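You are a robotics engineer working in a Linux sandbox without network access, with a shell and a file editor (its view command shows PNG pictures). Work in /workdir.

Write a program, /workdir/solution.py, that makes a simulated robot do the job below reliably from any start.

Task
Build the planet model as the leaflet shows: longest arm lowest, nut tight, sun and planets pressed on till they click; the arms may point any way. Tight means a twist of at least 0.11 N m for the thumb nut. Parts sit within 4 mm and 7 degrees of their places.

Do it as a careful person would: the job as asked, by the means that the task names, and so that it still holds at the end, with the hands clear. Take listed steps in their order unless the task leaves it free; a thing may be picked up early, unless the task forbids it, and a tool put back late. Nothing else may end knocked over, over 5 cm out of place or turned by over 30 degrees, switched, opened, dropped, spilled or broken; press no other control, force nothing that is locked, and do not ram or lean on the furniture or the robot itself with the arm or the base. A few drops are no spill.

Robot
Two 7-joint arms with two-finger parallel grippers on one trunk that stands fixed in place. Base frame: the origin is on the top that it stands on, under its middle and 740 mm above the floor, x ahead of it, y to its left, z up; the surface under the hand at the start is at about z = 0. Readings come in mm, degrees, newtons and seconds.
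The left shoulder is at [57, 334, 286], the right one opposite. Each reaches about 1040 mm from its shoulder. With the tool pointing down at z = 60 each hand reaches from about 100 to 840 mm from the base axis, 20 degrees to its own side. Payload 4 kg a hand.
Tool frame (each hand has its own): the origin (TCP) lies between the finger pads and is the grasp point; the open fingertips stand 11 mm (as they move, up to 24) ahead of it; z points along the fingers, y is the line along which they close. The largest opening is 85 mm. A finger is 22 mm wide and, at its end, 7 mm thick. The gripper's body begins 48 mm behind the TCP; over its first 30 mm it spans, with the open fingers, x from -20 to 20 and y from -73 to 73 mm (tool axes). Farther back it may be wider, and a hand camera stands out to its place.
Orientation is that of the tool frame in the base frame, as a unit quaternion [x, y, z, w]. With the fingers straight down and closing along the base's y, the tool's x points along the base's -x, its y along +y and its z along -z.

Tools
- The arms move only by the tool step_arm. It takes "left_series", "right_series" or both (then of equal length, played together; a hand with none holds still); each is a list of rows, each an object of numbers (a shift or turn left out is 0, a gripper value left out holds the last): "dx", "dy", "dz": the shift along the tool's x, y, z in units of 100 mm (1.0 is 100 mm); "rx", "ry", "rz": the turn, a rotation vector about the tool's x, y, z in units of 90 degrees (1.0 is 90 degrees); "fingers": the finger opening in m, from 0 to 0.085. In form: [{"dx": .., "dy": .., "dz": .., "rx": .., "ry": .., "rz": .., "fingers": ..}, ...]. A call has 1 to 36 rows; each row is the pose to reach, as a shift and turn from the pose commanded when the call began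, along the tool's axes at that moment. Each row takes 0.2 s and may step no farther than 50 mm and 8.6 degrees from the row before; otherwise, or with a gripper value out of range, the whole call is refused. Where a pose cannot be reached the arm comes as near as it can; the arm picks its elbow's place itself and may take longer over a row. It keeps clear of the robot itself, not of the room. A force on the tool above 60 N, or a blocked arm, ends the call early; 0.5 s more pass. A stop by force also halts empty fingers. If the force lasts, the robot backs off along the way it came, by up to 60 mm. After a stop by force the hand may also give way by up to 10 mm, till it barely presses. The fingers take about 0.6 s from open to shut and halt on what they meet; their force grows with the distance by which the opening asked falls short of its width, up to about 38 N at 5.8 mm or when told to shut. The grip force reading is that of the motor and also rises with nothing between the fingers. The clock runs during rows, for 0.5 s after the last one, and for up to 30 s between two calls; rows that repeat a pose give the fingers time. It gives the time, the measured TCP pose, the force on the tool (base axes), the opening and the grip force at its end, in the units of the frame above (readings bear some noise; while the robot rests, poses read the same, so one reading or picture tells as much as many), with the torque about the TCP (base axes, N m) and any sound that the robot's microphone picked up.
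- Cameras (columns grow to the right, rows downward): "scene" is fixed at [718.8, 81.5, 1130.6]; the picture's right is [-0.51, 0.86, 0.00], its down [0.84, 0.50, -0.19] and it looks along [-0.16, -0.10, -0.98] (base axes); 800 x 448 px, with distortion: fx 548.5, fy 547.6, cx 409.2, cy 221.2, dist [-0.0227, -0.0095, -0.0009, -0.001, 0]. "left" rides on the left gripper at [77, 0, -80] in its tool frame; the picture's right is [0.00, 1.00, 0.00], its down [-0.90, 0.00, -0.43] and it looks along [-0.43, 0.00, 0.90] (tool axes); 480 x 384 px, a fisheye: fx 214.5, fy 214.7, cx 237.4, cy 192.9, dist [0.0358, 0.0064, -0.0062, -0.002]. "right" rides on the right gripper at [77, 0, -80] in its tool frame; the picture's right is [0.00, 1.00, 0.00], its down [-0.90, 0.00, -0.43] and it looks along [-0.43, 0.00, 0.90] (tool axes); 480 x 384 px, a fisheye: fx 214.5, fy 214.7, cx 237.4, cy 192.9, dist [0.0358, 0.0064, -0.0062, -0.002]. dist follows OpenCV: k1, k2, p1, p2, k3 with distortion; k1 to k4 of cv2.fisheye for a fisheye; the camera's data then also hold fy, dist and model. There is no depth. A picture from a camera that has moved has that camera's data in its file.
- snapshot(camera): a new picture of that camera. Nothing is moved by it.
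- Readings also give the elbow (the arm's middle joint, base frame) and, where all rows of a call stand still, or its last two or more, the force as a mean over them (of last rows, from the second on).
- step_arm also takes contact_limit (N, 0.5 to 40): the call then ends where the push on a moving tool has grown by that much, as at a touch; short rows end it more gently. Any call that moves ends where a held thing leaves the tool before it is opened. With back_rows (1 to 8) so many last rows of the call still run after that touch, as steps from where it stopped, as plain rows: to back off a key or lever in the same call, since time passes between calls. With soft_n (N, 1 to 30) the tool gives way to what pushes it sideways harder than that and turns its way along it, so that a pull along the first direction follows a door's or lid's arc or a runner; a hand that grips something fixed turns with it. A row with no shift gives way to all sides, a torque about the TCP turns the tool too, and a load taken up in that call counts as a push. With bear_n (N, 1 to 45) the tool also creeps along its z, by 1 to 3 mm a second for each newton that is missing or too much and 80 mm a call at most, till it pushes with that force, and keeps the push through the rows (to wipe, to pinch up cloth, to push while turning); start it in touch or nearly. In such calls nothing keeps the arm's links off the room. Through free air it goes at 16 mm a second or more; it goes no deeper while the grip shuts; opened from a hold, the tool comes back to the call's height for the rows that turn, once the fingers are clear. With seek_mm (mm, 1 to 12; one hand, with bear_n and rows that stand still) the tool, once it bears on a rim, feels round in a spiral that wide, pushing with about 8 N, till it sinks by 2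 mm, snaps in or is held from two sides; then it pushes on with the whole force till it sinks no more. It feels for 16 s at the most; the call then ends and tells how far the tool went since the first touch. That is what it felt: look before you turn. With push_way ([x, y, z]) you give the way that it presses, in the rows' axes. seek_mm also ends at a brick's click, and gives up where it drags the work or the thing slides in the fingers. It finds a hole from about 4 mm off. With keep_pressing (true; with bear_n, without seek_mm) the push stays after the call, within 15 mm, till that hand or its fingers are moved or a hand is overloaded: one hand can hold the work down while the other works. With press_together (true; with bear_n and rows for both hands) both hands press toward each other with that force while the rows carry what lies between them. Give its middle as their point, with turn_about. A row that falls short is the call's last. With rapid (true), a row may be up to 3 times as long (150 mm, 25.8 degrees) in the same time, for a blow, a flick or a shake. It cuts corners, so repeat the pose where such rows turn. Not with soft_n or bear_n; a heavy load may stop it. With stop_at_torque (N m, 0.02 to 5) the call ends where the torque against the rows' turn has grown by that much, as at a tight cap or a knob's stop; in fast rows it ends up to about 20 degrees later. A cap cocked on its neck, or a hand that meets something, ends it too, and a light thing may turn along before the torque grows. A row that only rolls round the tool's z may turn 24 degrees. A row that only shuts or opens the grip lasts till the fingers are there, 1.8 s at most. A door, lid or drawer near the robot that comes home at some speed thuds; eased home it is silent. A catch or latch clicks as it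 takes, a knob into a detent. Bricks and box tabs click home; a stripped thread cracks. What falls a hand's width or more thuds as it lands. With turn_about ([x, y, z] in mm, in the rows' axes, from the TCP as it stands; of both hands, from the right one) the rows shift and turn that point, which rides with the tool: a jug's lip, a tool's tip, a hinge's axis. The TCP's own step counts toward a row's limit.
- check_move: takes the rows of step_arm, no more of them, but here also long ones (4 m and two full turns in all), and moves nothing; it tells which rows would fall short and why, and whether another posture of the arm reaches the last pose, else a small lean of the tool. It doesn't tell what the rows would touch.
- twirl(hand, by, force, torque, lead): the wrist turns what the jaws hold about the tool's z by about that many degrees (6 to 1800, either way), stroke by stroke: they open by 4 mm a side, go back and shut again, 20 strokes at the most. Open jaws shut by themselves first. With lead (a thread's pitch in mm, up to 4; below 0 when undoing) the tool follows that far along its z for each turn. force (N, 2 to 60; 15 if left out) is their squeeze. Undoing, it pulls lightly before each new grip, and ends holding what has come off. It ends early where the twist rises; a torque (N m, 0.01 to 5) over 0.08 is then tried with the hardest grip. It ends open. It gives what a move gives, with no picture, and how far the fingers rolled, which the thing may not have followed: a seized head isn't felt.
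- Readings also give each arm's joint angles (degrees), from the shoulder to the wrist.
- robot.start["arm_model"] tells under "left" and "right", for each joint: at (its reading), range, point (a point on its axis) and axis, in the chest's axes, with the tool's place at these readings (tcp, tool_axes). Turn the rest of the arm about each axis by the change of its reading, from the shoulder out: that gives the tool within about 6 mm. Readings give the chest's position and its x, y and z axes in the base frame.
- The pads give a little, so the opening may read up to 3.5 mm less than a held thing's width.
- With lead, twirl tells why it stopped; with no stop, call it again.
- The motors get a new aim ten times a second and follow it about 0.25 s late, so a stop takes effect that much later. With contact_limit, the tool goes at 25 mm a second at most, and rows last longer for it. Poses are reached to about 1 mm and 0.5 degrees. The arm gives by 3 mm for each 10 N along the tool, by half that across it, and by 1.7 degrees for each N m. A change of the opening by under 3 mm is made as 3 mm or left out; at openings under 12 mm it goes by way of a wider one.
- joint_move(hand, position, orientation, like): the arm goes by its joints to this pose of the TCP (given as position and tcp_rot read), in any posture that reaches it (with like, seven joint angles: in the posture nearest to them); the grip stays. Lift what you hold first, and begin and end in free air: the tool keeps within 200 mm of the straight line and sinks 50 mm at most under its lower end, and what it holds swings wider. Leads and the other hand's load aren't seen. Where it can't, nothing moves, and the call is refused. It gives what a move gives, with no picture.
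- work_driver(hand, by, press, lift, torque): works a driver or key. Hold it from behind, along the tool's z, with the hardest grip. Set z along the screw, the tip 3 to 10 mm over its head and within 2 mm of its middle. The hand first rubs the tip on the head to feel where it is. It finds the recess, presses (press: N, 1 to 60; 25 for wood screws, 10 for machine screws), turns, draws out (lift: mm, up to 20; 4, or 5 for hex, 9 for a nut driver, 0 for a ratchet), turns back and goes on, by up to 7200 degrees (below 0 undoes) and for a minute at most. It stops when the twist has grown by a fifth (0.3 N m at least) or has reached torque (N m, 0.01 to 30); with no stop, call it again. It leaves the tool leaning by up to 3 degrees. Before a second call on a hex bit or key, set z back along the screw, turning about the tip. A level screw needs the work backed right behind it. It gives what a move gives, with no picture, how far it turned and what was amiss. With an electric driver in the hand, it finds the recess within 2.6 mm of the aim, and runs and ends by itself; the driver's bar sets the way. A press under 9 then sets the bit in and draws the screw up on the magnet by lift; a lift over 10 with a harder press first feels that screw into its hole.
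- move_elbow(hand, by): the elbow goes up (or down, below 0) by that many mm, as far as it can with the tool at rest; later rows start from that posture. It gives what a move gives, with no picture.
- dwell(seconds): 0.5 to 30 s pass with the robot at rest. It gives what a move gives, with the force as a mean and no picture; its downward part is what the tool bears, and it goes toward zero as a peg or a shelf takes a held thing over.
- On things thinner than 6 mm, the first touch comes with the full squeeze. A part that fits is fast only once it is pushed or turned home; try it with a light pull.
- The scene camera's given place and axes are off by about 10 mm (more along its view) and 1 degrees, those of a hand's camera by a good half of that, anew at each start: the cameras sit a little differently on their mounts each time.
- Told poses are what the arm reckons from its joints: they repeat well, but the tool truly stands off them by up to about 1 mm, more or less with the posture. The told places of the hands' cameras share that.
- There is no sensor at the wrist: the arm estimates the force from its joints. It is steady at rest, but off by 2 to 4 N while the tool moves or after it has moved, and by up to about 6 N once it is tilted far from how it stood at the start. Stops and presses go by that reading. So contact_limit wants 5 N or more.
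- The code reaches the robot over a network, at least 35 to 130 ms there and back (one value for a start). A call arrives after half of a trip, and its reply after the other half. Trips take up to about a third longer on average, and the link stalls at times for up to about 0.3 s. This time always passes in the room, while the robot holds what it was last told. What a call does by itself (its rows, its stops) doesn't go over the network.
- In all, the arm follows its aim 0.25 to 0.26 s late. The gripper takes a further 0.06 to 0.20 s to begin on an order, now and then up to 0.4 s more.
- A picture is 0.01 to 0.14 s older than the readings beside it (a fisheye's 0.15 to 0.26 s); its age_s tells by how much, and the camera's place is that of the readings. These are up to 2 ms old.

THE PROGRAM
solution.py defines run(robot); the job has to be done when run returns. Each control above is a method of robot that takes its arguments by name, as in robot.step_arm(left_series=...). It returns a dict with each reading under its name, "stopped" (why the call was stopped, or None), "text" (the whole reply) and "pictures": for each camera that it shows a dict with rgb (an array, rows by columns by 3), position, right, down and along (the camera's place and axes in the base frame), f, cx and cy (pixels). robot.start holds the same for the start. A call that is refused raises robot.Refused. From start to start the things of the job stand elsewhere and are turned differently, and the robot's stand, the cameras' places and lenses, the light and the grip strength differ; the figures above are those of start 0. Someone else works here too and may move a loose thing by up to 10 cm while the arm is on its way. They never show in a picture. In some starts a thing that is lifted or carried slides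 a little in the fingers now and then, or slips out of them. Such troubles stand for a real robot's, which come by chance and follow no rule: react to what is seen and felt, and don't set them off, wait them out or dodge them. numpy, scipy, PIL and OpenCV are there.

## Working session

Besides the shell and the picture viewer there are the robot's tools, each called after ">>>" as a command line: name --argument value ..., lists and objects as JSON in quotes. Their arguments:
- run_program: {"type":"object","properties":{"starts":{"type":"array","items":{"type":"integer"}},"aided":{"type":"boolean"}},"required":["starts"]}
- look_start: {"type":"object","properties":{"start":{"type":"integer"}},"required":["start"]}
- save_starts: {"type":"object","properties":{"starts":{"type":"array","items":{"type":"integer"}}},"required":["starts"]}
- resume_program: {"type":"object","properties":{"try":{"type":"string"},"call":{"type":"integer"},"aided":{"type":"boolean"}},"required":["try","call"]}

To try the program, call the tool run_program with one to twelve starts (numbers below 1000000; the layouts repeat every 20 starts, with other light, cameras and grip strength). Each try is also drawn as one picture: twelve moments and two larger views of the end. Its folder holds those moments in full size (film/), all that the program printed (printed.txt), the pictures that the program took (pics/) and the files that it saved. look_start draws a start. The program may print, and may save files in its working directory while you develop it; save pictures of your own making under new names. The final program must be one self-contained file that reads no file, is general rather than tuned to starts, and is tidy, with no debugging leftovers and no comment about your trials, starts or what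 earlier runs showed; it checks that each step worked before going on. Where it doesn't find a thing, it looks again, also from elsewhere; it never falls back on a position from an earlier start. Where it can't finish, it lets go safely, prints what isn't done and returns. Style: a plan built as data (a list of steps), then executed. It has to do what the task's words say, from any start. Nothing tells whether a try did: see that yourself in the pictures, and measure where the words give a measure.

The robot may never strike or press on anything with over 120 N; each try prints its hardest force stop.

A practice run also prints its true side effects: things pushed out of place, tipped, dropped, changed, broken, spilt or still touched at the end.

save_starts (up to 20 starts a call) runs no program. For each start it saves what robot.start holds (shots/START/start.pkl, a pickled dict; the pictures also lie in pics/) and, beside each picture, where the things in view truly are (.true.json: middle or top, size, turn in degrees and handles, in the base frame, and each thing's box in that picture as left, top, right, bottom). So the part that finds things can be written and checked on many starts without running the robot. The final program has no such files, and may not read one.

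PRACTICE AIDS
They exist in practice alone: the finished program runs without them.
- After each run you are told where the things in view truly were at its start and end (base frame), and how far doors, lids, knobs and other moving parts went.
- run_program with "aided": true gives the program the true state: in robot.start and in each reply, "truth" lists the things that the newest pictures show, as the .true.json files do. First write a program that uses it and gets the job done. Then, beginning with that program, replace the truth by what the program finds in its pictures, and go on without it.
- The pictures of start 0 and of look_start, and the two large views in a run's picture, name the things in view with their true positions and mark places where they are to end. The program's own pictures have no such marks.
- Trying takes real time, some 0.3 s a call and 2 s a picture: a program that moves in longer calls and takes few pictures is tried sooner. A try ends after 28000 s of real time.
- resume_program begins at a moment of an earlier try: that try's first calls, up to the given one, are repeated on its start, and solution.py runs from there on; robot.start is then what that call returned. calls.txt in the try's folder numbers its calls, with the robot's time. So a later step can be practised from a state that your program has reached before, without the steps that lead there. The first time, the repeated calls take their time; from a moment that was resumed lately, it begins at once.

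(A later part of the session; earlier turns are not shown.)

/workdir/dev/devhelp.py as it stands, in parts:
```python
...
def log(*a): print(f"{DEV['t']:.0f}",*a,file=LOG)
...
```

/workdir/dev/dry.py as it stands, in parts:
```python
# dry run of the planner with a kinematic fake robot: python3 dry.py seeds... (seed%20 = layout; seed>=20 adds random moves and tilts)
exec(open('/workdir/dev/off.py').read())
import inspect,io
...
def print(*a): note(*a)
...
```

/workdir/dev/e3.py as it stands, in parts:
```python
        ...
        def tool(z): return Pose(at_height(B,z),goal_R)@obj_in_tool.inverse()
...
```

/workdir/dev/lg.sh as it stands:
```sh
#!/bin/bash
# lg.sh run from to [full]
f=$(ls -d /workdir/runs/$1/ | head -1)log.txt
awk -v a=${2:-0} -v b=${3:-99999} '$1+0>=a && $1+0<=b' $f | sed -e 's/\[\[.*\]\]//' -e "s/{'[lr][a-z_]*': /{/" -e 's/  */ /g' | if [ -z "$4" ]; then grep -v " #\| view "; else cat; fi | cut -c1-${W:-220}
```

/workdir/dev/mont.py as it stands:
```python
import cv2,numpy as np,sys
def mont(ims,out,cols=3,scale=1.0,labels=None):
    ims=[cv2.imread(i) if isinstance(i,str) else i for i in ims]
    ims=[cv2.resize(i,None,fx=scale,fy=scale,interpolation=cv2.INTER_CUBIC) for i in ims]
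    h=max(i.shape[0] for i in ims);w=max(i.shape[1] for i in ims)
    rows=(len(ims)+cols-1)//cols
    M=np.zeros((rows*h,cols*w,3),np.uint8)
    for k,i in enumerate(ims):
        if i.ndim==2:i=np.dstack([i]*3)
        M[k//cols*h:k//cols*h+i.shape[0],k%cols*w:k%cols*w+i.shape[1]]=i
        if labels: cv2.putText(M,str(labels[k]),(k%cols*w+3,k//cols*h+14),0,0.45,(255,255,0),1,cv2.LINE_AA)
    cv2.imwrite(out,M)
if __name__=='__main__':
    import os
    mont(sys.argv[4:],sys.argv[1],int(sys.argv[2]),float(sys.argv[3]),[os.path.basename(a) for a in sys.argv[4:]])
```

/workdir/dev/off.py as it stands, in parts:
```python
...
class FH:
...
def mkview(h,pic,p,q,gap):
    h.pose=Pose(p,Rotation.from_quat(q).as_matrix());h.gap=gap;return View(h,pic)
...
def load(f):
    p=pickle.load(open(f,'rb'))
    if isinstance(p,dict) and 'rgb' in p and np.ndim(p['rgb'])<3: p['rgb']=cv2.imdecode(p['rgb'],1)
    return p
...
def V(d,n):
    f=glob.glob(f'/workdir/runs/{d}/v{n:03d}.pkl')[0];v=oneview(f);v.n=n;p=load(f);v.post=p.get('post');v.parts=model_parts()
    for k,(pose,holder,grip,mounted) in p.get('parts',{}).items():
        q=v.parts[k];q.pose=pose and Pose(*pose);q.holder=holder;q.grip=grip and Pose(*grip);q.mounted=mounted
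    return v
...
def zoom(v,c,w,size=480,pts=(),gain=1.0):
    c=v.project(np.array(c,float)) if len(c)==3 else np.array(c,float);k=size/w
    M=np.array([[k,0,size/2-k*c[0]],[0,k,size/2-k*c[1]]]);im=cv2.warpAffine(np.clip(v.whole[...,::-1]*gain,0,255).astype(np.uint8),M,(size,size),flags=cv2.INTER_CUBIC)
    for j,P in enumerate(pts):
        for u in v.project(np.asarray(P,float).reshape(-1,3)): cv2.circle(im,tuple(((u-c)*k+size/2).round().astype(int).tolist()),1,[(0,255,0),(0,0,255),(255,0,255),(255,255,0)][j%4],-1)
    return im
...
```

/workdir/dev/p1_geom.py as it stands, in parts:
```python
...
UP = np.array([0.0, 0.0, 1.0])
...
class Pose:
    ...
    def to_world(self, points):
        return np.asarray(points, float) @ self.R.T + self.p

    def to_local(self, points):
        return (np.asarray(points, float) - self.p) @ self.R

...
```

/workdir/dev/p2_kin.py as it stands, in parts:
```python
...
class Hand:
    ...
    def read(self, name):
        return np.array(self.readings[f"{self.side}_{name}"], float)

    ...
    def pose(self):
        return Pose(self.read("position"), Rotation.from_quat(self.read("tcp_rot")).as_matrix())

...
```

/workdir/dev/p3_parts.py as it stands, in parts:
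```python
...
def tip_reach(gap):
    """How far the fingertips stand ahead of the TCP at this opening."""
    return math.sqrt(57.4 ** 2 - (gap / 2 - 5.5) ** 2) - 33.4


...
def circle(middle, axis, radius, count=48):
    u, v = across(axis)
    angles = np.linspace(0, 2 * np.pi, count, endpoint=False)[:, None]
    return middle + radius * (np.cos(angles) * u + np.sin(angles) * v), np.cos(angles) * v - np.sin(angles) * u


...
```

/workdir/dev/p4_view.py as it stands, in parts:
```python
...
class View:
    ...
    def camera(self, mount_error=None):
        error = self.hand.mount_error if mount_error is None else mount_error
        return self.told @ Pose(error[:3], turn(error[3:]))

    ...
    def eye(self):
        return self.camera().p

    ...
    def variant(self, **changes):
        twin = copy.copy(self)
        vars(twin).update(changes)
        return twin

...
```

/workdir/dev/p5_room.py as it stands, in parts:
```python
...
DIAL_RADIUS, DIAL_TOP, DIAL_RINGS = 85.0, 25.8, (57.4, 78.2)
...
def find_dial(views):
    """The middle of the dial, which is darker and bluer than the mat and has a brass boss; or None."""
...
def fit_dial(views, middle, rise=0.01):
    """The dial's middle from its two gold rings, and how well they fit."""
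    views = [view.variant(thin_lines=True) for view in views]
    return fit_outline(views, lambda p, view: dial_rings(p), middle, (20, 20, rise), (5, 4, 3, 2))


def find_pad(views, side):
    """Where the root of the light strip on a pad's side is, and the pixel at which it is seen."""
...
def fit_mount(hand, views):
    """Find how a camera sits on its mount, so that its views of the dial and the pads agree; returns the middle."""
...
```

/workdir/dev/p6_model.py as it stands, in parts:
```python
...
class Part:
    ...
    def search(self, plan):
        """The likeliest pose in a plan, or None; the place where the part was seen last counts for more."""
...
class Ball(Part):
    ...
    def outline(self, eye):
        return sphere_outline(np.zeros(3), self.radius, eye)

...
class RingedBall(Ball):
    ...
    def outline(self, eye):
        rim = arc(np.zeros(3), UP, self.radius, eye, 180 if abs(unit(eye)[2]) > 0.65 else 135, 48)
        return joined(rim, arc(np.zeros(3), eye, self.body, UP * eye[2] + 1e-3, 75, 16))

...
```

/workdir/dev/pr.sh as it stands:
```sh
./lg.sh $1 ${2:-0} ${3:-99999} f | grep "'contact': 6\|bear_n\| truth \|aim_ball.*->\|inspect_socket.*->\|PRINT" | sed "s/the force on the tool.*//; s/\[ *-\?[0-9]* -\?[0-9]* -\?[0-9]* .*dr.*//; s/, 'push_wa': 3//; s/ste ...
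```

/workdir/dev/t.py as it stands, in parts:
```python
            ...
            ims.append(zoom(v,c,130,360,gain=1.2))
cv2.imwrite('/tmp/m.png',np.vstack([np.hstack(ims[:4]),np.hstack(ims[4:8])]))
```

```bash
cd /workdir/dev; ./lg.sh 033_start115 425 545 | grep "locate.*->\|search Mars arm\|choose_grasp\|PRINT\|pick.*->" | cut -c1-170 | head -30;  ./lg.sh 033_start115 690 745 | grep "locate.*->\|search col\|choose_grasp\|PRINT\|pick.*->" | cut -c1-170; cat > /tmp/a.py <<'E'
exec(open('/workdir/dev/off.py').read())
ims=[]
name='033_start115'
for tag,part,w in(('locate Mars arm','Mars arm',130),('locate collar','collar',80)):
  c=0
  for f in sorted(glob.glob(f'/workdir/runs/{name}/v*.pkl')):
    p=pickle.load(open(f,'rb'))
    if p['tag']==tag and c<(8 if w>100 else 4):
        c+=1;v=V(name,int(f[-7:-4]));q=v.parts[part]
        if q.pose is None: continue
        P=q.pose.to_world([40*(w>100),0,0])
        im=zoom(v,P,w,300,[q.pose.to_world(q.outline(q.pose.to_local(v.eye))[0])],gain=1.3);cv2.putText(im,f'{v.n} {v.tag[:20]}',(2,12),0,0.4,(0,0,255));ims.append(im)
print(len(ims));ims=ims[:12];ims+=[ims[0]*0]*(-len(ims)%4)
cv2.imwrite('/tmp/m.png',np.vstack([np.hstack(ims[i:i+4]) for i in range(0,len(ims),4)]))
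E
python3 /tmp/a.py
```

```text
439 search Mars arm scores 0.77 q 0.77 <[ 595.4 -316.9 13.4] tilt0@-52 x@55>
439 = locate Mars arm -> [v62 v63] <[ 595.4 -316.9 13.4] tilt0@-52 x@55>true[ 596.1 -316.9 12.5] tilt0 yaw55.0 (0.6s)
439 = choose_grasp Mars arm -> [2.36 right <[ 622.4 -278.5 33.9] tilt180@128 x@-125> 12.00] (0.0s)
453 PRINT the fingers shut to 19 mm instead of holding Mars arm
457 = choose_grasp Mars arm -> [27.28 right <[ 622.7 -278.5 34. ] tilt179@123 x@-125> 12.00] (0.0s)
462 search Mars arm scores 0.77 q 0.71 <[ 595.7 -316.8 12.9] tilt1@-15 x@56>
462 = locate Mars arm -> [v65 v66] <[ 595.7 -316.8 12.9] tilt1@-15 x@56>true[ 595.6 -317.3 12.5] tilt0 yaw56.0 (0.4s)
462 = choose_grasp Mars arm -> [27.14 right <[ 622.3 -278. 33.2] tilt179@165 x@-124> 12.00] (0.0s)
478 PRINT the fingers shut to 19 mm instead of holding Mars arm
489 = choose_grasp Mars arm -> [58.09 right <[ 622.5 -278.2 33.3] tilt179@149 x@-124> 12.00] (0.0s)
499 search Mars arm scores 0.79 q 0.74 <[ 596.3 -317.2 13.5] tilt1@-35 x@57>
499 = locate Mars arm -> [v68 v69] <[ 596.3 -317.2 13.5] tilt1@-35 x@57>true[ 597.1 -317.6 12.5] tilt0 yaw57.0 (0.5s)
499 = choose_grasp Mars arm -> [52.22 right <[ 622.3 -278.1 34. ] tilt179@145 x@-123> 12.00] (0.0s)
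515 PRINT the fingers shut to 19 mm instead of holding Mars arm
519 = choose_grasp Mars arm -> [67.57 right <[ 599.1 -309.5 33.3] tilt156@-109 x@72> 50.00] (0.1s)
535 search Mars arm scores 0.74 q 0.78 <[ 596.3 -317.7 12.9] tilt0@65 x@57>
535 = locate Mars arm -> [v71 v72] <[ 596.3 -317.7 12.9] tilt0@65 x@57>true[ 597.1 -317.6 12.5] tilt0 yaw57.0 (0.6s)
535 = choose_grasp Mars arm -> [62.74 right <[ 598.9 -309.6 32.7] tilt156@-108 x@72> 50.00] (0.1s)
545 = pick Mars arm -> None <[ 0.1 0. 22.6] tilt156@-180 x@16>47.3 (0.8s)
705 search collar scores 0.93 q 0.82 <[624.3 444.8 15. ] tilt9@116 x@3>
705 = locate collar -> [v95 v96] <[624.3 444.8 15. ] tilt9@116 x@3>true[623. 446. 14.] tilt0 yaw-120.0 (0.6s)
705 = choose_grasp collar -> [7.77 left <[622.8 447.8 33.9] tilt170@-64 x@116> 21.60] (0.1s)
718 PRINT the fingers shut to 0 mm instead of holding collar
723 = choose_grasp collar -> [10.41 left <[624.2 445.6 33.8] tilt180@0 x@30> 21.60] (0.0s)
733 search collar scores 0.94 q 0.97 <[562.2 419.2 14.8] tilt0@0 x@0>
733 = choose_grasp collar -> [9.07 left <[562.2 419.2 34.1] tilt180@0 x@-45> 21.60] (0.1s)
740 search collar scores 0.95 q 0.87 <[561.8 419.6 14.8] tilt2@-80 x@4>
740 = locate collar -> [v100 v101] <[561.8 419.6 14.8] tilt2@-80 x@4>true[561. 419. 14.] tilt0 yaw-128.0 (0.7s)
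740 = choose_grasp collar -> [6.78 left <[561.8 419.6 34. ] tilt180@0 x@-80> 21.60] (0.2s)
12
```

View /tmp/m.png

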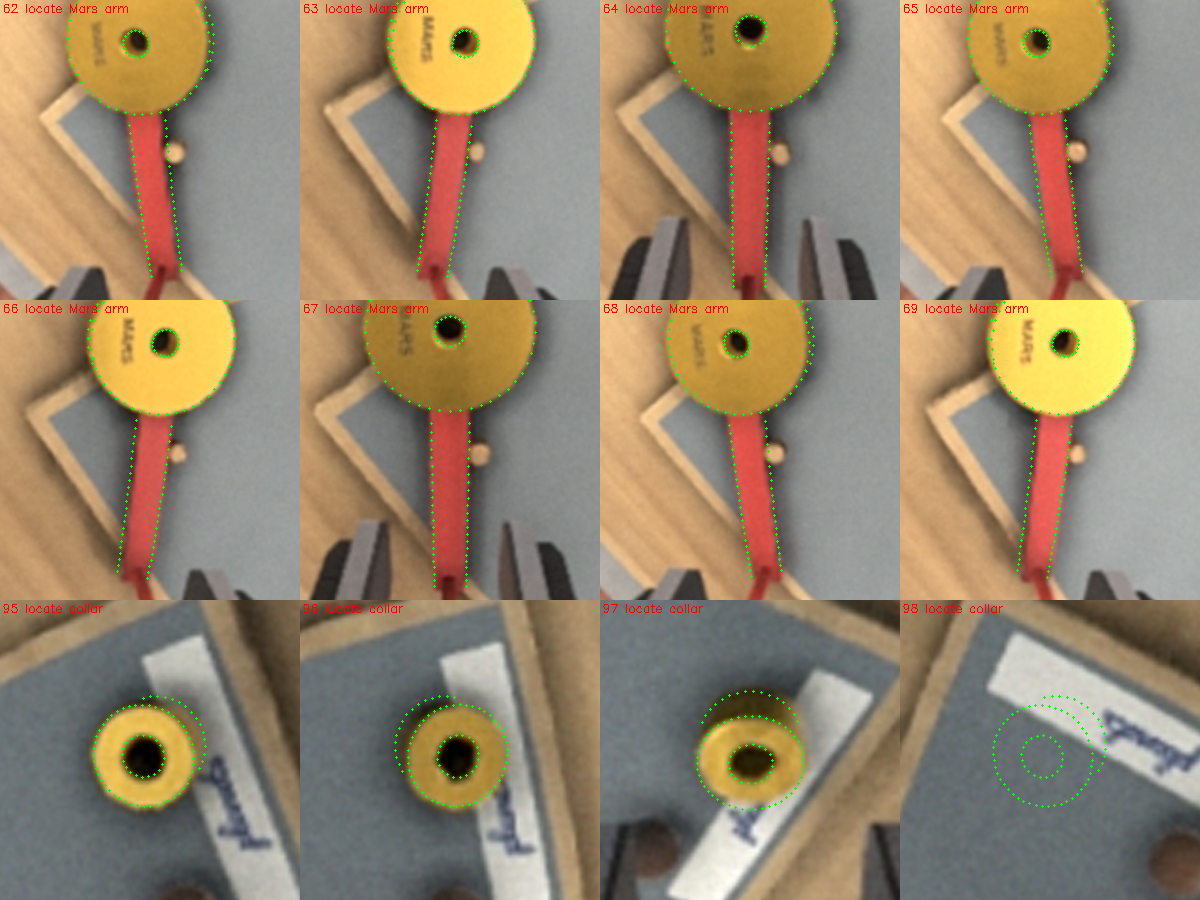

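```bash
cd /workdir/dev; for a in "033_start106 1690 1960" "033_start117 1300 1440" "033_start112 1500 1560" "033_start112 2110 2370"; do echo; echo "== $a"; W=210 ./pr.sh $a; done
```

```text
== 033_start106 1690 1960

1700 = aim_ball Neptune <[ 528.3 -169. 120. ] tilt0@0 x@150> -> [ 529.8 -167.69 115.99] (0.4s)
1704 #1153 l {15 'contact': 6} p=[ 530.3 -168.1 131.5] F=[ 1.8 -1.2 3.6] gap=20.8 [' ([426 11 74] 0 43) ([531 -168 116] 0 -31) ([474 -70 70] 2 -60)
1706 #1154 l {4 'bear_n': 9 'soft_n': 3} p=[ 530.4 -168.4 130.3] F=[ 1.9 -2. 7.3] gap=20.8 []  ([426 11 74] 0 43) ([531 -168 114] 0 -31) ([474 -70 69] 2 -59)
1707 #1155 l {4 'bear_n': 11.66666666666667 'soft_n': 3} p=[ 530.6 -168.7 128.5] F=[ 2.2 -1.6 11.1] gap=20.8 []  ([426 11 74] 0 43) ([532 -168 113] 1 -31) ([474 -71 69] 3 -59)
1729 #1173 l {4 'contact': 6} p=[ 406.7 -203.3 34. ] F=[ 1.1 -1.1 1.8] gap=20.8 []  ([426 11 74] 0 43) ([407 -202 18] 0 152) ([473 -69 72] 0 -60)
1738 PRINT Neptune did not find its pin
1782 = inspect_socket Neptune -> None <[-0. 0. 15.5] tilt180@-150 x@60> (0.6s)
1802 = aim_ball Neptune <[ 528.1 -168.9 120. ] tilt0@0 x@60> -> [ 529.7 -166.32 116. ] (1s)
1810 #1231 r {15 'contact': 6} p=[ 531.2 -167.8 132.1] F=[ 1.2 -3.9 2.4] gap=20.8 [' ([426 11 74] 0 43) ([531 -167 116] 0 -148) ([474 -70 70] 2 -59)
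1811 #1232 r {4 'bear_n': 9 'soft_n': 3} p=[ 531.1 -168.2 130.4] F=[ 1.8 -5.8 7.7] gap=20.8 []  ([426 11 74] 0 43) ([532 -168 114] 0 -148) ([474 -70 69] 2 -59)
1812 #1233 r {4 'bear_n': 11.666666666666664 'soft_n': 3} p=[ 532.3 -168.1 128.8] F=[ 2. -5. 11.] gap=20.8 []  ([426 11 74] 0 43) ([533 -168 113] 1 -148) ([475 -70 69] 3 -59)
1826 #1243 r {4 'contact': 6} p=[ 406.6 -202.3 34.4] F=[-0.9 -1.2 2.4] gap=20.8 []  ([426 11 74] 0 43) ([407 -202 18] 0 112) ([473 -69 72] 0 -60)
1846 PRINT Neptune did not find its pin
1892 = inspect_socket Neptune -> None <[ 0.3 0. 16. ] tilt180@-67 x@-45> (0.5s)
1910 = aim_ball Neptune <[ 528. -168.8 120. ] tilt0@0 x@160> -> [ 529.1 -166.51 116.11] (0.8s)
1916 #1309 r {15 'contact': 6} p=[ 530.6 -168.6 132.6] F=[ 0.2 -2.6 2.4] gap=20.4 [' ([426 11 74] 0 43) ([531 -168 116] 0 -87) ([474 -70 70] 2 -59)
1918 #1310 r {4 'bear_n': 9 'soft_n': 3} p=[ 531.2 -168.8 130.5] F=[ 1.7 -3.6 7.7] gap=20.4 []  ([426 11 74] 0 43) ([532 -168 114] 0 -87) ([474 -70 69] 2 -59)
1919 #1311 r {4 'bear_n': 11.666666666666664 'soft_n': 3} p=[ 532.3 -169. 129. ] F=[ 1.8 -3.8 11. ] gap=20.4 []  ([426 11 74] 0 43) ([533 -168 112] 1 -87) ([475 -70 69] 3 -59)
1957 #1340 r {11 'contact': 6} p=[ 530.4 -167.4 148.5] F=[ 0.3 -2.9 1.5] gap=0 [' ([426 11 74] 0 43) ([530 -168 115] 1 -85) ([473 -70 70] 2 -60)
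1959 #1341 r {4 'bear_n': 13 'soft_n': 3} p=[ 532.7 -167.3 145.4] F=[ 0.6 -3.3 10.9] gap=0 []  ([426 11 74] 0 44) ([532 -168 112] 1 -85) ([474 -70 68] 3 -59)
1960 #1342 r {4 'bear_n': 17 'soft_n': 3} p=[ 533.6 -167.5 142.8] F=[ 1.8 -5.1 15.4] gap=0 ['heard: snap']  ([426 11 74] 0 44) ([533 -169 110] 1 -85) ([475 -71 68] 3 -59)

== 033_start117 1300 1440

1308 #860 l {4 'bear_n': 9 'seek_mm': 3} p=[629.1 10.8 131.8] F=[0.2 3. 8.8] gap=36.8 [': [0.9 -0.9 -1.1]']  ([480 -20 74] 0 90) ([630 11 117] 1 77) ([545 -6 79] 3 12)
1309 #861 l {4 'bear_n': 13 'soft_n': 3} p=[629.4 9.8 131. ] F=[ 0. 2.7 12.2] gap=36.8 []  ([480 -20 74] 0 90) ([630 10 116] 1 77) ([545 -7 78] 3 12)
1311 #862 l {4 'bear_n': 17 'soft_n': 3} p=[629.8 9. 130. ] F=[-0.2 2.7 16.3] gap=36.8 []  ([480 -20 74] 0 90) ([631 9 115] 2 77) ([546 -7 78] 3 11)
1312 #863 l {4 'bear_n': 21 'soft_n': 3} p=[630.8 8.6 128.4] F=[ 0.6 2.7 19.6] gap=36.8 []  ([480 -20 74] 0 90) ([632 9 114] 3 77) ([546 -7 78] 4 11)
1313 #864 l {4 'bear_n': 21.53846153846154 'soft_n': 3} p=[631.8 8.6 127.2] F=[ 1.6 2.8 20.1] gap=36.8 []  ([481 -20 75] 1 90) ([633 9 113] 3 77) ([547 -7 78] 4 11)
1337 #882 l {4 'contact': 6} p=[410. 317. 34.8] F=[0.6 1.9 0.8] gap=36.8 [' ([480 -20 74] 0 90) ([409 317 20] 4 -115) ([545 -7 81] 0 12)
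1351 PRINT Saturn did not find its pin
1408 = inspect_socket Saturn -> None <[ 0. -0. 13.1] tilt180@60 x@120> (0.6s)
1430 = aim_ball Saturn <[627.1 10.7 121.7] tilt0@0 x@70> -> [627.5 103 1164] (0.5s)
1436 #955 l {14 'contact': 6} p=[628.3 10.7 134.7] F=[2.1 3. 3.4] gap=39.2 [' ([480 -20 74] 0 90) ([628 11 120] 1 -46) ([545 -7 80] 2 12)
1438 #956 l {4 'bear_n': 9 'soft_n': 3} p=[629.4 10.3 132.7] F=[2.2 3.7 7.4] gap=38.8 []  ([480 -20 74] 0 90) ([629 11 118] 1 -46) ([545 -7 79] 2 12)

== 033_start112 1500 1560

1511 = aim_ball Mercury <[517.3 70.5 117. ] tilt0@0 x@160> -> [516.3 71.92 1161] (0.5s)
1517 #1071 l {11 'contact': 6} p=[516.6 72. 138.2] F=[2.2 1.5 2.9] gap=14.7 [' ([480 80 74] 0 90) ([488 78 103] 0 -12)
1518 #1072 l {4 'bear_n': 9 'soft_n': 3} p=[517.2 71.5 137.4] F=[1.9 1.9 9.3] gap=14.7 []  ([480 80 74] 0 90) ([489 78 103] 2 -12)
1535 #1073 l {4 'bear_n': 9 'seek_mm': 3} p=[517.8 69.7 137.1] F=[-0.9 3.1 8.6] gap=14.7 [': [0.5 -2 -0.1]']  ([480 80 74] 0 90) ([489 77 103] 2 -15)
1547 #1082 l {4 'contact': 6} p=[ 445.1 -213.5 36. ] F=[0.8 1.8 1. ] gap=2 [' ([480 80 74] 0 90) ([489 77 103] 0 -15)
1556 PRINT Mercury did not find its pin

== 033_start112 2110 2370

2118 = aim_ball Venus <[429.4 63.9 118.3] tilt0@0 x@-30> -> [4293 62.28 116.15] (0.5s)
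2123 #1500 l {12 'contact': 6} p=[429.2 61.5 139.3] F=[1.9 0.5 3.4] gap=17.6 [' ([480 80 74] 0 90) ([463 74 99] 0 -161)
2125 #1501 l {4 'bear_n': 9 'soft_n': 3} p=[428.9 61.2 138.3] F=[ 0.5 -0.2 8.4] gap=17.6 []  ([480 80 74] 0 90) ([463 74 99] 2 -161)
2141 #1502 l {4 'bear_n': 9 'seek_mm': 3} p=[427.6 62.3 138.2] F=[ 4.9 -0.6 6.6] gap=17.6 [': [-1.1 1 -0.1]']  ([480 80 74] 0 90) ([463 74 99] 2 -162)
2153 #1513 l {4 'contact': 6} p=[ 445.1 -213.2 39.1] F=[ 1.8 0.3 -0.2] gap=17.6 [' ([480 80 74] 0 90) ([463 75 99] 0 -166)
2163 PRINT Venus did not find its pin
2206 = inspect_socket Venus -> None <[ 0.3 -0. 17.4] tilt180@135 x@90> (0.4s)
2231 = aim_ball Venus <[429.3 66.7 118.3] tilt0@0 x@-80> -> [427.92 66.22 115.96] (0.5s)
2236 #1582 r {12 'contact': 6} p=[427.9 66.6 137.8] F=[0. 0.9 2.6] gap=17.6 [' ([480 80 74] 0 90) ([463 75 99] 0 -166)
2238 #1583 r {4 'bear_n': 9 'soft_n': 3} p=[427.4 67. 136.7] F=[-1.2 -0.7 8.6] gap=17.6 []  ([480 80 74] 0 90) ([462 75 99] 2 -166)
2239 #1584 r {4 'bear_n': 13 'soft_n': 3} p=[427.2 67. 135.3] F=[-1.6 -0.9 11.5] gap=17.6 ['heard: snap']  ([480 80 74] 0 90) ([462 76 99] 2 -166)
2247 PRINT done: press Venus on
2294 = inspect_socket Earth -> None <[-0.3 -0. 16.3] tilt180@-75 x@-60> (0.5s)
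2320 = aim_ball Earth <[510.6 146.2 119. ] tilt0@0 x@-50> -> [512.3 145.37 116. ] (0.4s)
2325 #1660 l {12 'contact': 6} p=[513.1 145.6 138. ] F=[1.4 1.5 2. ] gap=18 [' ([480 80 74] 0 90) ([512 146 119] 0 146) ([492 104 94] 1 64)
2326 #1661 l {4 'bear_n': 9 'soft_n': 3} p=[513.5 145.8 136.5] F=[1.4 3. 8.4] gap=18 []  ([480 80 74] 0 90) ([513 146 117] 0 146) ([492 104 94] 2 64)
2343 #1662 l {4 'bear_n': 9 'seek_mm': 3} p=[506.8 148.4 136.5] F=[2.7 2.5 7.9] gap=18 [': [-6.7 2.7 0.1]']  ([480 80 74] 0 90) ([506 149 117] 0 146) ([490 105 94] 2 69)
2353 #1671 l {4 'contact': 6} p=[ 445.5 -213.1 36. ] F=[1.1 2.3 3.8] gap=15.6 []  ([480 80 74] 0 90) ([453 -224 64] 20 -164) ([488 105 94] 0 72)
2364 PRINT Earth did not find its pin
```

```bash
cd /workdir/dev; ./lg.sh 033_start112 1440 2470 | grep "locate.*->\|pick.*->\|fit_in_hand\|PRINT\|set_down.*->\|is_on.*True" | cut -c1-150 | sed 's/ x@[-0-9]*>/>/; s/ (.*s)//'| head -70; ./lg.sh 033_start112 1535 1550 f | grep "#" | sed "s/the force on the tool.*//; s/\[ *-\?[0-9]* -\?[0-9]* -\?[0-9]* .*dr.*//" | cut -c1-170
```

```text
1451 PRINT done: tighten the nut
1458 = locate Mercury -> [v243 v244] <[486.9 318.8 16. ] tilt0@0>
1467 = pick Mercury -> None <[-0.1 0. 18. ] tilt180@-165>14.7
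1478 = fit_in_hand Mercury v246 -> 0.87 <[-0.1 0. 18.1] tilt180@-165>
1511 = fit_in_hand Mercury v250 -> 0.80 <[-0. -0. 18.1] tilt180@-165>
1550 = set_down Mercury -> None <[ 445. -213.4 18.2] tilt0@-42>
1556 PRINT Mercury did not find its pin
1571 = locate Mercury -> [v253 v254] <[ 445.2 -218.1 15.8] tilt157@-171>
1597 PRINT the fingers met something beside Mercury
1623 = locate Mercury -> [v256 v257] <[ 444.9 -218.5 18.7] tilt154@-170>
1640 = pick Mercury -> None <[-4.1 -0. 19.9] tilt58@-180>14.7
1663 = fit_in_hand Mercury v259 -> 0.76 <[-3.8 0. 20.4] tilt58@-180>
1721 = set_down Mercury -> None <[410.4 312.4 17.4] tilt90@-93>
1728 = locate Mercury -> [v261 v262] <[411. 297.4 15. ] tilt156@125>
1746 = pick Mercury -> None <[ 8.3 -0. 20. ] tilt69@-0>14.3
1756 = fit_in_hand Mercury v264 -> 0.15 <[ 8.3 -0. 20. ] tilt69@-0>
1811 = set_down Mercury -> None <[ 481.1 -178.8 18.9] tilt90@-50>
1829 = locate Mercury -> [v266 v267] <[ 475.3 -171.9 15. ] tilt66@-50>
1840 = pick Mercury -> None <[ 5.7 -0. 20.1] tilt159@-1>14.7
1853 = fit_in_hand Mercury v269 -> 0.71 <[ 5.3 -0. 19.5] tilt159@-1>
1895 = set_down Mercury -> None <[ 445.2 -213.3 16.5] tilt30@-31>
1902 = locate Mercury -> [v271 v272] <[ 442.8 -212. 15. ] tilt30@-31>
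1912 = pick Mercury -> None <[ 3.2 0. 21.4] tilt170@-1>14.7
1921 = fit_in_hand Mercury v274 -> 0.77 <[ 2.7 -0. 20.7] tilt170@-1>
1960 = set_down Mercury -> None <[ 445.2 -213.5 15.3] tilt2@-153>
1965 = locate Mercury -> [v276 v277] <[ 446.1 -214.9 15.4] tilt0@0>
1973 = pick Mercury -> None <[-0.1 0. 18.9] tilt180@105>14.7
1984 = fit_in_hand Mercury v279 -> 0.83 <[-0.3 -0. 18.5] tilt180@105>
2023 = fit_in_hand Mercury v283 -> 0.79 <[-0.3 -0. 18.6] tilt180@105>
2040 PRINT done: press Mercury on
2060 = locate Venus -> [v285 v286] <[571.5 468.2 20.8] tilt0@0>
2071 = pick Venus -> None <[-0.1 -0. 17.5] tilt180@-157>17.6
2081 = fit_in_hand Venus v288 -> 0.77 <[ 0. 0. 17.5] tilt180@-157>
2118 = fit_in_hand Venus v292 -> 0.74 <[ 0. -0. 17.7] tilt180@-157>
2157 = set_down Venus -> None <[ 445.1 -213.3 21.7] tilt0@83>
2163 PRINT Venus did not find its pin
2177 = locate Venus -> [v295 v296] <[ 444.4 -212.7 18.2] tilt0@0>
2186 = pick Venus -> None <[-0. 0. 17.] tilt180@135>17.6
2194 = fit_in_hand Venus v298 -> 0.82 <[ 0.3 -0. 17.4] tilt180@135>
2231 = fit_in_hand Venus v302 -> 0.74 <[ 0.3 -0. 17.4] tilt180@135>
2247 PRINT done: press Venus on
2258 = locate Earth -> [v304 v305] <[430.9 209.1 19.4] tilt0@0>true[430. 210. 17.] tilt0 yaw-163.0
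2267 = pick Earth -> None <[-0.3 0. 16.3] tilt180@-75>18.0
2274 = fit_in_hand Earth v307 -> 0.83 <[-0.3 -0. 16.3] tilt180@-75>
2320 = fit_in_hand Earth v311 -> 0.71 <[-0.3 -0. 16.3] tilt180@-75>
2358 = set_down Earth -> None <[ 445.4 -212.9 20. ] tilt0@150>
2364 PRINT Earth did not find its pin
2390 = locate Earth -> [v316 v317] <[ 471.9 -245.5 18.8] tilt154@-45>true[ 471. -245. 17.] tilt153 yaw-124.0
2402 = pick Earth -> None <[-0.3 0. 20.5] tilt58@180>18.5
2411 = fit_in_hand Earth v319 -> 0.77 <[-0.4 -0. 20.4] tilt58@180>
2452 = set_down Earth -> None <[ 515.3 -248.7 17.8] tilt72@145>
2468 = locate Earth -> [v321 v322] <[ 513.9 -247.9 18.1] tilt65@145>true[ 513. -247. 17.] tilt73 yaw51.0
1535 #1073 l step_ {4, 'bear_n': 9, 'push_wa': 3, 'seek_mm': 3} p=[517.8 69.7 137.1] F=[-0.9 3.1 8.6] gap=14.7 ['the left tool went since the first touch: [0.5, -2.0, -0.
1536 #1074 l step_ {2} p=[517.7 69.6 137.3] F=[0.1 1.2 5.2] gap=14.7 [] 
1537 #1075 l step_ {2} p=[517.7 69.7 137.6] F=[0.1 1. 1.6] gap=14.7 [] 
1538 #1076 l step_ {1, 'contact': 20} p=[517.6 69.7 137.5] F=[-0.5 1.6 4.1] gap=14.7 [] 
1538 #1077 l step_ {1} p=[518.8 68.8 158.3] F=[2.1 0.8 0. ] gap=14.7 [] 
1541 #1078 l step_ {6} p=[516.7 -40. 151. ] F=[2.5 1.3 0.9] gap=14.7 [] 
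1542 #1079 l step_ {6} p=[ 483.7 -147.2 139. ] F=[2.4 1.8 0.1] gap=14.7 [] 
1544 #1080 l step_ {6} p=[ 445.4 -213.7 48.6] F=[1.9 0.2 1.1] gap=2.0 [] 
1545 #1081 l step_ {1} p=[ 445.7 -214. 38.1] F=[1.9 1.6 1.2] gap=2.0 [] 
1547 #1082 l step_ {4, 'contact': 6} p=[ 445.1 -213.5 36. ] F=[0.8 1.8 1. ] gap=2.0 ['stopped in row 4 (left hand): 
1548 #1083 l step_ {4} p=[ 445.2 -213.6 36.2] F=[2.2 1.2 0.7] gap=18.7 [] 
1549 #1084 l step_ {1} p=[ 445.1 -213.6 36.1] F=[1.9 1.2 0.1] gap=30.8 [] 
1550 #1085 l step_ {1} p=[ 445.3 -213.3 82.2] F=[ 2. 2.3 -0.3] gap=30.8 [] 
```

```bash
cd /workdir/dev; cat > /tmp/cal.py <<'E'
exec(open('/workdir/dev/off.py').read())
import re
def calviews(name,side):
    h=FH(side);out=[]
    for f in sorted(glob.glob(f'/workdir/runs/{name}/v*.pkl'))[4:34]:
        p=load(f)
        if p['side']==side and not p['tag'] and not np.any(p['mount']): h.mat_tone=p['mat'];out.append(mkview(h,p,p['tcp'],p['quat'],p['gap']))
    return h,out
def zerr(name):
    e={'left':[],'right':[]}
    for l in open(f'/workdir/runs/{name}/log.txt'):
        m=re.search(r'= locate (\w+( arm)?) -> \[v(\d+).*<\[(.*?)\] tilt(\d+).*true\[(.*?)\] tilt(\d+)',l)
        if m and int(m[7])==0:
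            side=pickle.load(open(f'/workdir/runs/{name}/v{int(m[3]):03d}.pkl','rb'))['side']
            e[side].append(np.array(m[4].split(),float)-np.array(m[6].split(),float))
    return {k:np.median(v,0).round(1) if v else None for k,v in e.items()}
if __name__=='__main__':
  ls=least_squares
  for s in (104,106,107,110,112,113,115,117,118,119,102):
    name=f'033_start{s}';Z=zerr(name)
    for side in('left','right'):
        h,VV=calviews(name,side);R=[]
        def least_squares(*a,**k):
            r=ls(*a,**k);R.append(r);return r
        fit_mount(h,VV)
        print(s,side[0],len(VV),'nopad',R[0].x[:6].round(1),'pad',R[2].x[:6].round(1),'padres',(R[2].fun[-10:-6]*.25).round(1),'dialz %.1f'%(R[2].fun[2:-10:3].mean()*.8),'loc',Z[side])
E
python3 /tmp/cal.py
```

```text
104 l 7 nopad [ 1.   1.7  1.  -0.2 -0.3 -0.5] pad [ 1.5  1.8  1.2 -0.1 -0.4 -0.6] padres [-0.1 -0.1  0.   0.1] dialz -0.3 loc None
104 r 7 nopad [-4.6 -1.8  4.2 -0.   0.4  0.6] pad [-4.9 -1.5  4.6  0.   0.4  0.6] padres [-0.1 -0.1  0.   0.1] dialz -0.3 loc None
106 l 7 nopad [-0.5  0.6 -7.1 -0.1  0.1 -0. ] pad [-1.5  1.8 -6.6  0.2  0.3 -0. ] padres [-0.2 -0.3 -0.1  0.3] dialz -0.2 loc None
106 r 7 nopad [ 1.9 -2.4 -0.5  0.4 -0.2 -0.6] pad [ 1.3 -1.1 -0.1  0.6 -0.1 -0.6] padres [-0.1 -0.1 -0.   0.2] dialz -0.1 loc None
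107 l 7 nopad [-0.7 -1.6 -7.8  0.2  0.5 -0.1] pad [-2.  -0.6 -7.6  0.4  0.7 -0.1] padres [-0.2 -0.3 -0.1  0.5] dialz 0.1 loc None
107 r 7 nopad [ 1.  -0.7 -7.7 -0.4 -0.2  0. ] pad [ 0.4 -0.5 -7.7 -0.4 -0.1  0.1] padres [-0. -0. -0.  0.] dialz 0.1 loc None
110 l 7 nopad [ 0.7 -1.2 -5.  -0.  -0.9  0.1] pad [ 1.2 -0.7 -4.4  0.1 -1.   0. ] padres [-0.1 -0.1  0.1  0. ] dialz -0.5 loc None
110 r 7 nopad [ 3.3 -4.3 -6.2 -0.2  0.4  0.2] pad [ 3.3 -2.7 -6.1  0.1  0.4  0.2] padres [ 0.   0.1 -0.   0.1] dialz 0.3 loc None
112 l 7 nopad [-1.4  1.9 -1.2  0.3 -0.3  0. ] pad [-1.2  4.5 -3.4  0.6 -0.4  0. ] padres [ 0.4  0.3 -0.2  0. ] dialz 3.1 loc None
112 r 7 nopad [ -0.   -3.7 -10.2   0.1   0.1   0.2] pad [ -0.4  -2.4 -10.    0.4   0.1   0.1] padres [-0.1 -0.3 -0.1  0.4] dialz 0.1 loc None
113 l 7 nopad [-0.3 -0.6 -0.2 -0.3 -0.   0. ] pad [-0.4 -0.3  0.5 -0.2  0.   0. ] padres [-0.2 -0.2  0.1  0.1] dialz -0.7 loc None
113 r 7 nopad [ 0.8 -2.  -6.9 -0.4  0.1  0.4] pad [ 0.6 -0.7 -6.3 -0.1  0.2  0.3] padres [-0.2 -0.4 -0.   0.4] dialz -0.3 loc None
115 l 7 nopad [-1.9  3.2 -5.3 -0.1  0.5 -0.1] pad [-2.   3.3 -5.7 -0.1  0.5 -0.1] padres [ 0.  -0.  -0.1  0.1] dialz 0.3 loc None
115 r 7 nopad [ 1.7  2.3 -0.1 -0.5 -0.6 -0.4] pad [ 1.6  1.6 -0.1 -0.7 -0.5 -0.5] padres [-0.1 -0.1 -0.   0.1] dialz -0.3 loc None
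117 l 7 nopad [-6.2 -5.5  2.6 -0.1 -0.2 -0.5] pad [-6.6 -4.5  2.6  0.1 -0.1 -0.6] padres [-0.1 -0.2 -0.1  0.3] dialz 0.1 loc None
117 r 7 nopad [-3.6 -2.7 -4.8 -0.4  0.4 -0. ] pad [-4.4 -3.  -5.  -0.5  0.5 -0. ] padres [-0.  -0.2 -0.1  0.2] dialz 0.1 loc None
118 l 7 nopad [-3.1 -2.1 -6.2  0.5  0.5 -0.1] pad [-3.7 -1.  -6.   0.7  0.6 -0. ] padres [-0.1 -0.1 -0.   0.2] dialz -0.1 loc None
118 r 7 nopad [ 2.6 -0.6 -3.3  0.2 -0.1 -0.3] pad [ 3.2  0.7 -3.   0.5 -0.2 -0.4] padres [-0.   0.   0.1  0. ] dialz -0.1 loc None
119 l 7 nopad [ 0.2  3.4  8.3 -0.4  0.4  0.2] pad [-1.   3.4  8.5 -0.4  0.6  0.2] padres [-0.2 -0.4 -0.1  0.4] dialz -0.3 loc None
119 r 7 nopad [-1.8  0.6  6.6  0.3  0.4 -0.2] pad [-2.5  1.7  6.6  0.5  0.6 -0.2] padres [-0.1 -0.2 -0.1  0.4] dialz 0.3 loc None
102 l 7 nopad [-7.9  2.6 -4.3  0.1 -0.   0.2] pad [-8.5  3.3 -3.8  0.3  0.1  0.3] padres [-0.1 -0.   0.1 -0. ] dialz -0.4 loc None
102 r 7 nopad [-1.   4.7  0.3  0.   0.3  0.1] pad [-1.6  4.9  1.1  0.2  0.5  0.1] padres [-0.3 -0.4  0.   0.2] dialz -0.8 loc None
```

```bash
cd /workdir/dev; cat > /tmp/a.py <<'E'
__name__='x';exec(open('/tmp/cal.py').read())
ims=[]
for s,side in((112,'left'),(112,'right'),(107,'left')):
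    h,VV=calviews(f'033_start{s}',side);fit_mount(h,VV)
    v=VV[0].variant(whole=np.min([w.whole for w in VV],0))
    for sg in(1,-1):
        root,px=find_pad(VV,sg);im=zoom(v,px,100,400,[root],2.0);cv2.circle(im,(200,200),3,(0,0,255));cv2.putText(im,f'{s} {side} {px.round(1)}',(2,12),0,0.5,(0,0,255));ims.append(im)
cv2.imwrite('/tmp/m.png',np.vstack([np.hstack(ims[0::2]),np.hstack(ims[1::2])]))
E
python3 /tmp/a.py
```

```text
(no output)
```

View /tmp/m.png

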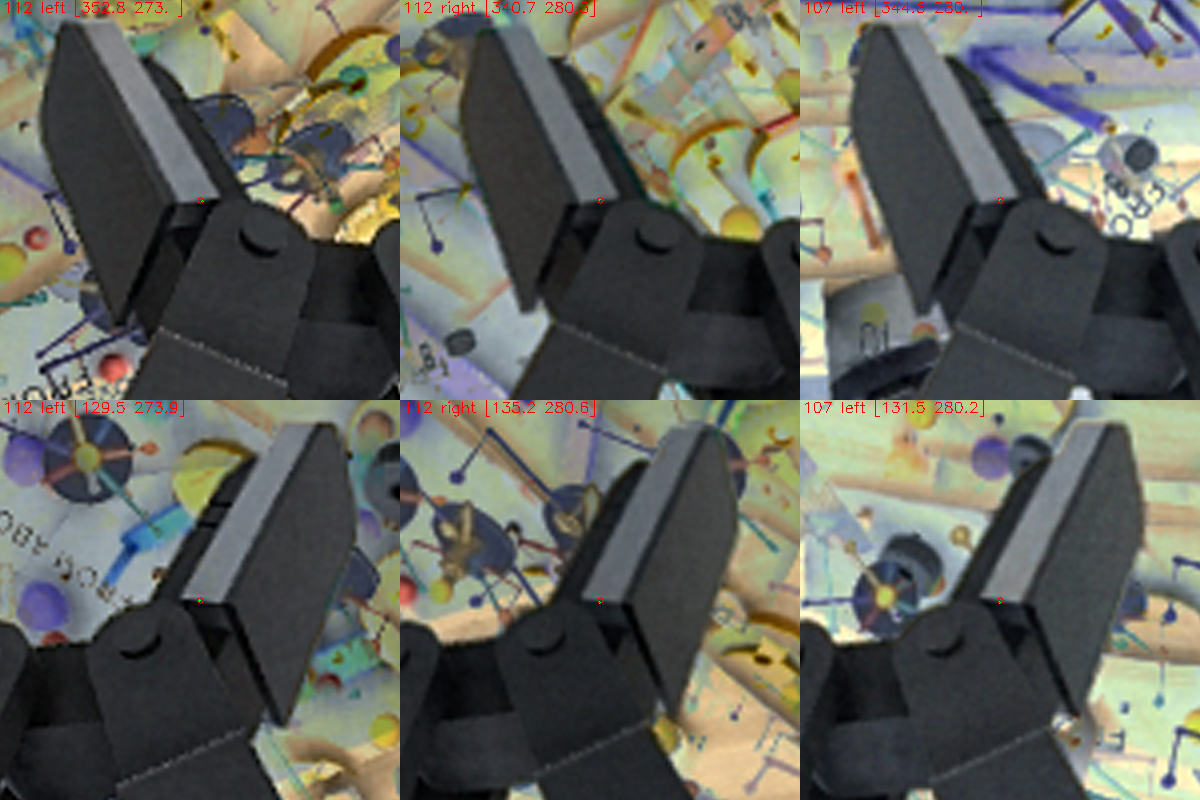

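```bash
cd /workdir/dev; cat > /tmp/a.py <<'E'
__name__='x';exec(open('/tmp/cal.py').read())
for s,side in((112,'left'),(112,'right'),(106,'left'),(107,'left')):
    h,VV=calviews(f'033_start{s}',side);S=[]
    for v in VV:
        rough=find_dial([v])
        if rough is None: S.append(None);continue
        m,q=fit_dial([v],rough,rise=20);S.append((v.camera().to_local(m+UP*DIAL_TOP),q,rough))
    fit_mount(h,VV);print(s,side)
    for v,x in zip(VV,S):
        if x: print('  ',(v.camera().to_world(x[0])-UP*DIAL_TOP).round(1),'q%.2f'%x[1],x[2].round(),v.eye.round())
E
python3 /tmp/a.py; sed -i 's/tilt(\\d+).\*true\\\[(.\*?)\\\] tilt(\\d+)/tilt(\\d+).*true\\[(.*?)\\] tilt(\\d+)/' /tmp/cal.py; grep "= locate Earth" ../runs/033_start104/log.txt
```

```text
112 left
   [481.8  79.3   3.1] q0.99 [486.  77.   0.] [517. 102. 286.]
   [481.8  79.2   2.4] q0.97 [479.  71.   0.] [483. -53. 282.]
   [481.5  79.2   3.3] q1.00 [478.  79.   0.] [483.  76. 231.]
   [482.2  79.7   3.1] q0.98 [485.  79.   0.] [597. 135. 282.]
   [481.6  79.7   3. ] q0.99 [480.  79.   0.] [442. 100. 285.]
   [481.7  79.4   3.1] q1.00 [479.  77.   0.] [475.  17. 364.]
   [481.9  80.    3.5] q0.99 [479.  77.   0.] [483.  57. 239.]
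112 right
   [480.9  79.5   0. ] q1.00 [485.  74.   0.] [460. 126. 290.]
   [480.4  79.7  -0.4] q0.98 [485.  73.   0.] [611.  51. 285.]
   [480.5  79.3   0.1] q1.00 [477.  73.   0.] [487.  84. 234.]
   [481.   79.8   0.6] q0.99 [476.  83.   0.] [458. 210. 285.]
   [480.8  79.6   0.3] q1.00 [476.  74.   0.] [451.  50. 292.]
   [481.2  79.7  -0. ] q1.00 [477.  83.   0.] [541.  50. 369.]
   [480.7  79.8  -0.1] q1.00 [476.  81.   0.] [504.  69. 243.]
106 left
   [425.6   9.3  -0.2] q1.00 [423.   8.   0.] [466.  40. 287.]
   [425.5   9.7  -1.1] q0.98 [423.   3.   0.] [ 407. -111.  284.]
   [425.7   9.7  -0.1] q1.00 [423.  11.   0.] [427.  17. 232.]
   [425.7   9.3   0.8] q0.99 [426.  15.   0.] [550.  57. 283.]
   [426.   10.2  -0.2] q1.00 [422.  11.   0.] [392.  47. 287.]
   [425.7   8.8  -0.6] q1.00 [422.   7.   0.] [405. -41. 367.]
   [425.9   9.4   0.1] q1.00 [425.   9.   0.] [420.  -3. 241.]
107 left
   [467.1  -1.5   0.1] q1.00 [467.  -4.   0.] [511.  30. 288.]
   [466.8  -1.6  -0.5] q0.98 [465.  -3.   0.] [ 459. -126.  283.]
   [467.3  -1.1   0.2] q1.00 [465.   1.   0.] [475.   2. 232.]
   [467.3  -1.3   0.8] q0.99 [470.   5.   0.] [596.  46. 282.]
   [466.6  -1.7  -0. ] q0.99 [462.   3.   0.] [438.  30. 288.]
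   [467.3  -2.1  -0.2] q1.00 [470.   0.   0.] [453. -58. 367.]
   [467.6  -1.7   0. ] q1.00 [471.   2.   0.] [466. -20. 241.]
```

```bash
cd /workdir/dev; grep "'contact': 6" ../runs/033_start112/log.txt | grep "gap=0 " | cut -c1-120; cat > /tmp/a.py <<'E'
exec(open('/workdir/dev/off.py').read())
ims=[]
for name,n,part in(('033_start112',288,'Venus'),('033_start112',298,'Venus'),('033_start112',307,'Earth')):
    v=V(name,n);q=v.parts[part];P=v.tool@q.grip;g=v.gap/2;t=tip_reach(v.gap)
    tips=v.tool.to_world([[x,s*y,t] for x in(-11,11) for s in(1,-1) for y in(g,g+7)]+[[11,s*(g+3.9),t-38] for s in(1,-1)])
    ims.append(zoom(v,P.p+v.tool.R@[0,0,-8],130,400,[P.to_world(q.outline(P.to_local(v.eye))[0]),tips],2.0));print(v.hand.side,q.grip.p,v.gap,v.focal,v.middle,v.bend)
cv2.imwrite('/tmp/m.png',np.hstack(ims))
E
python3 /tmp/a.py
```

```text
left [-0.10207812 -0.         17.50530329] 17.6 [214.5 214.7] [237.4 192.9] [-0.002  -0.0062  0.0064  0.0358  1.    ]
right [-0.02631972  0.         16.96222785] 17.6 [214.5 214.7] [237.4 192.9] [-0.002  -0.0062  0.0064  0.0358  1.    ]
left [-0.29779489  0.         16.32483137] 18.0 [214.5 214.7] [237.4 192.9] [-0.002  -0.0062  0.0064  0.0358  1.    ]
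```

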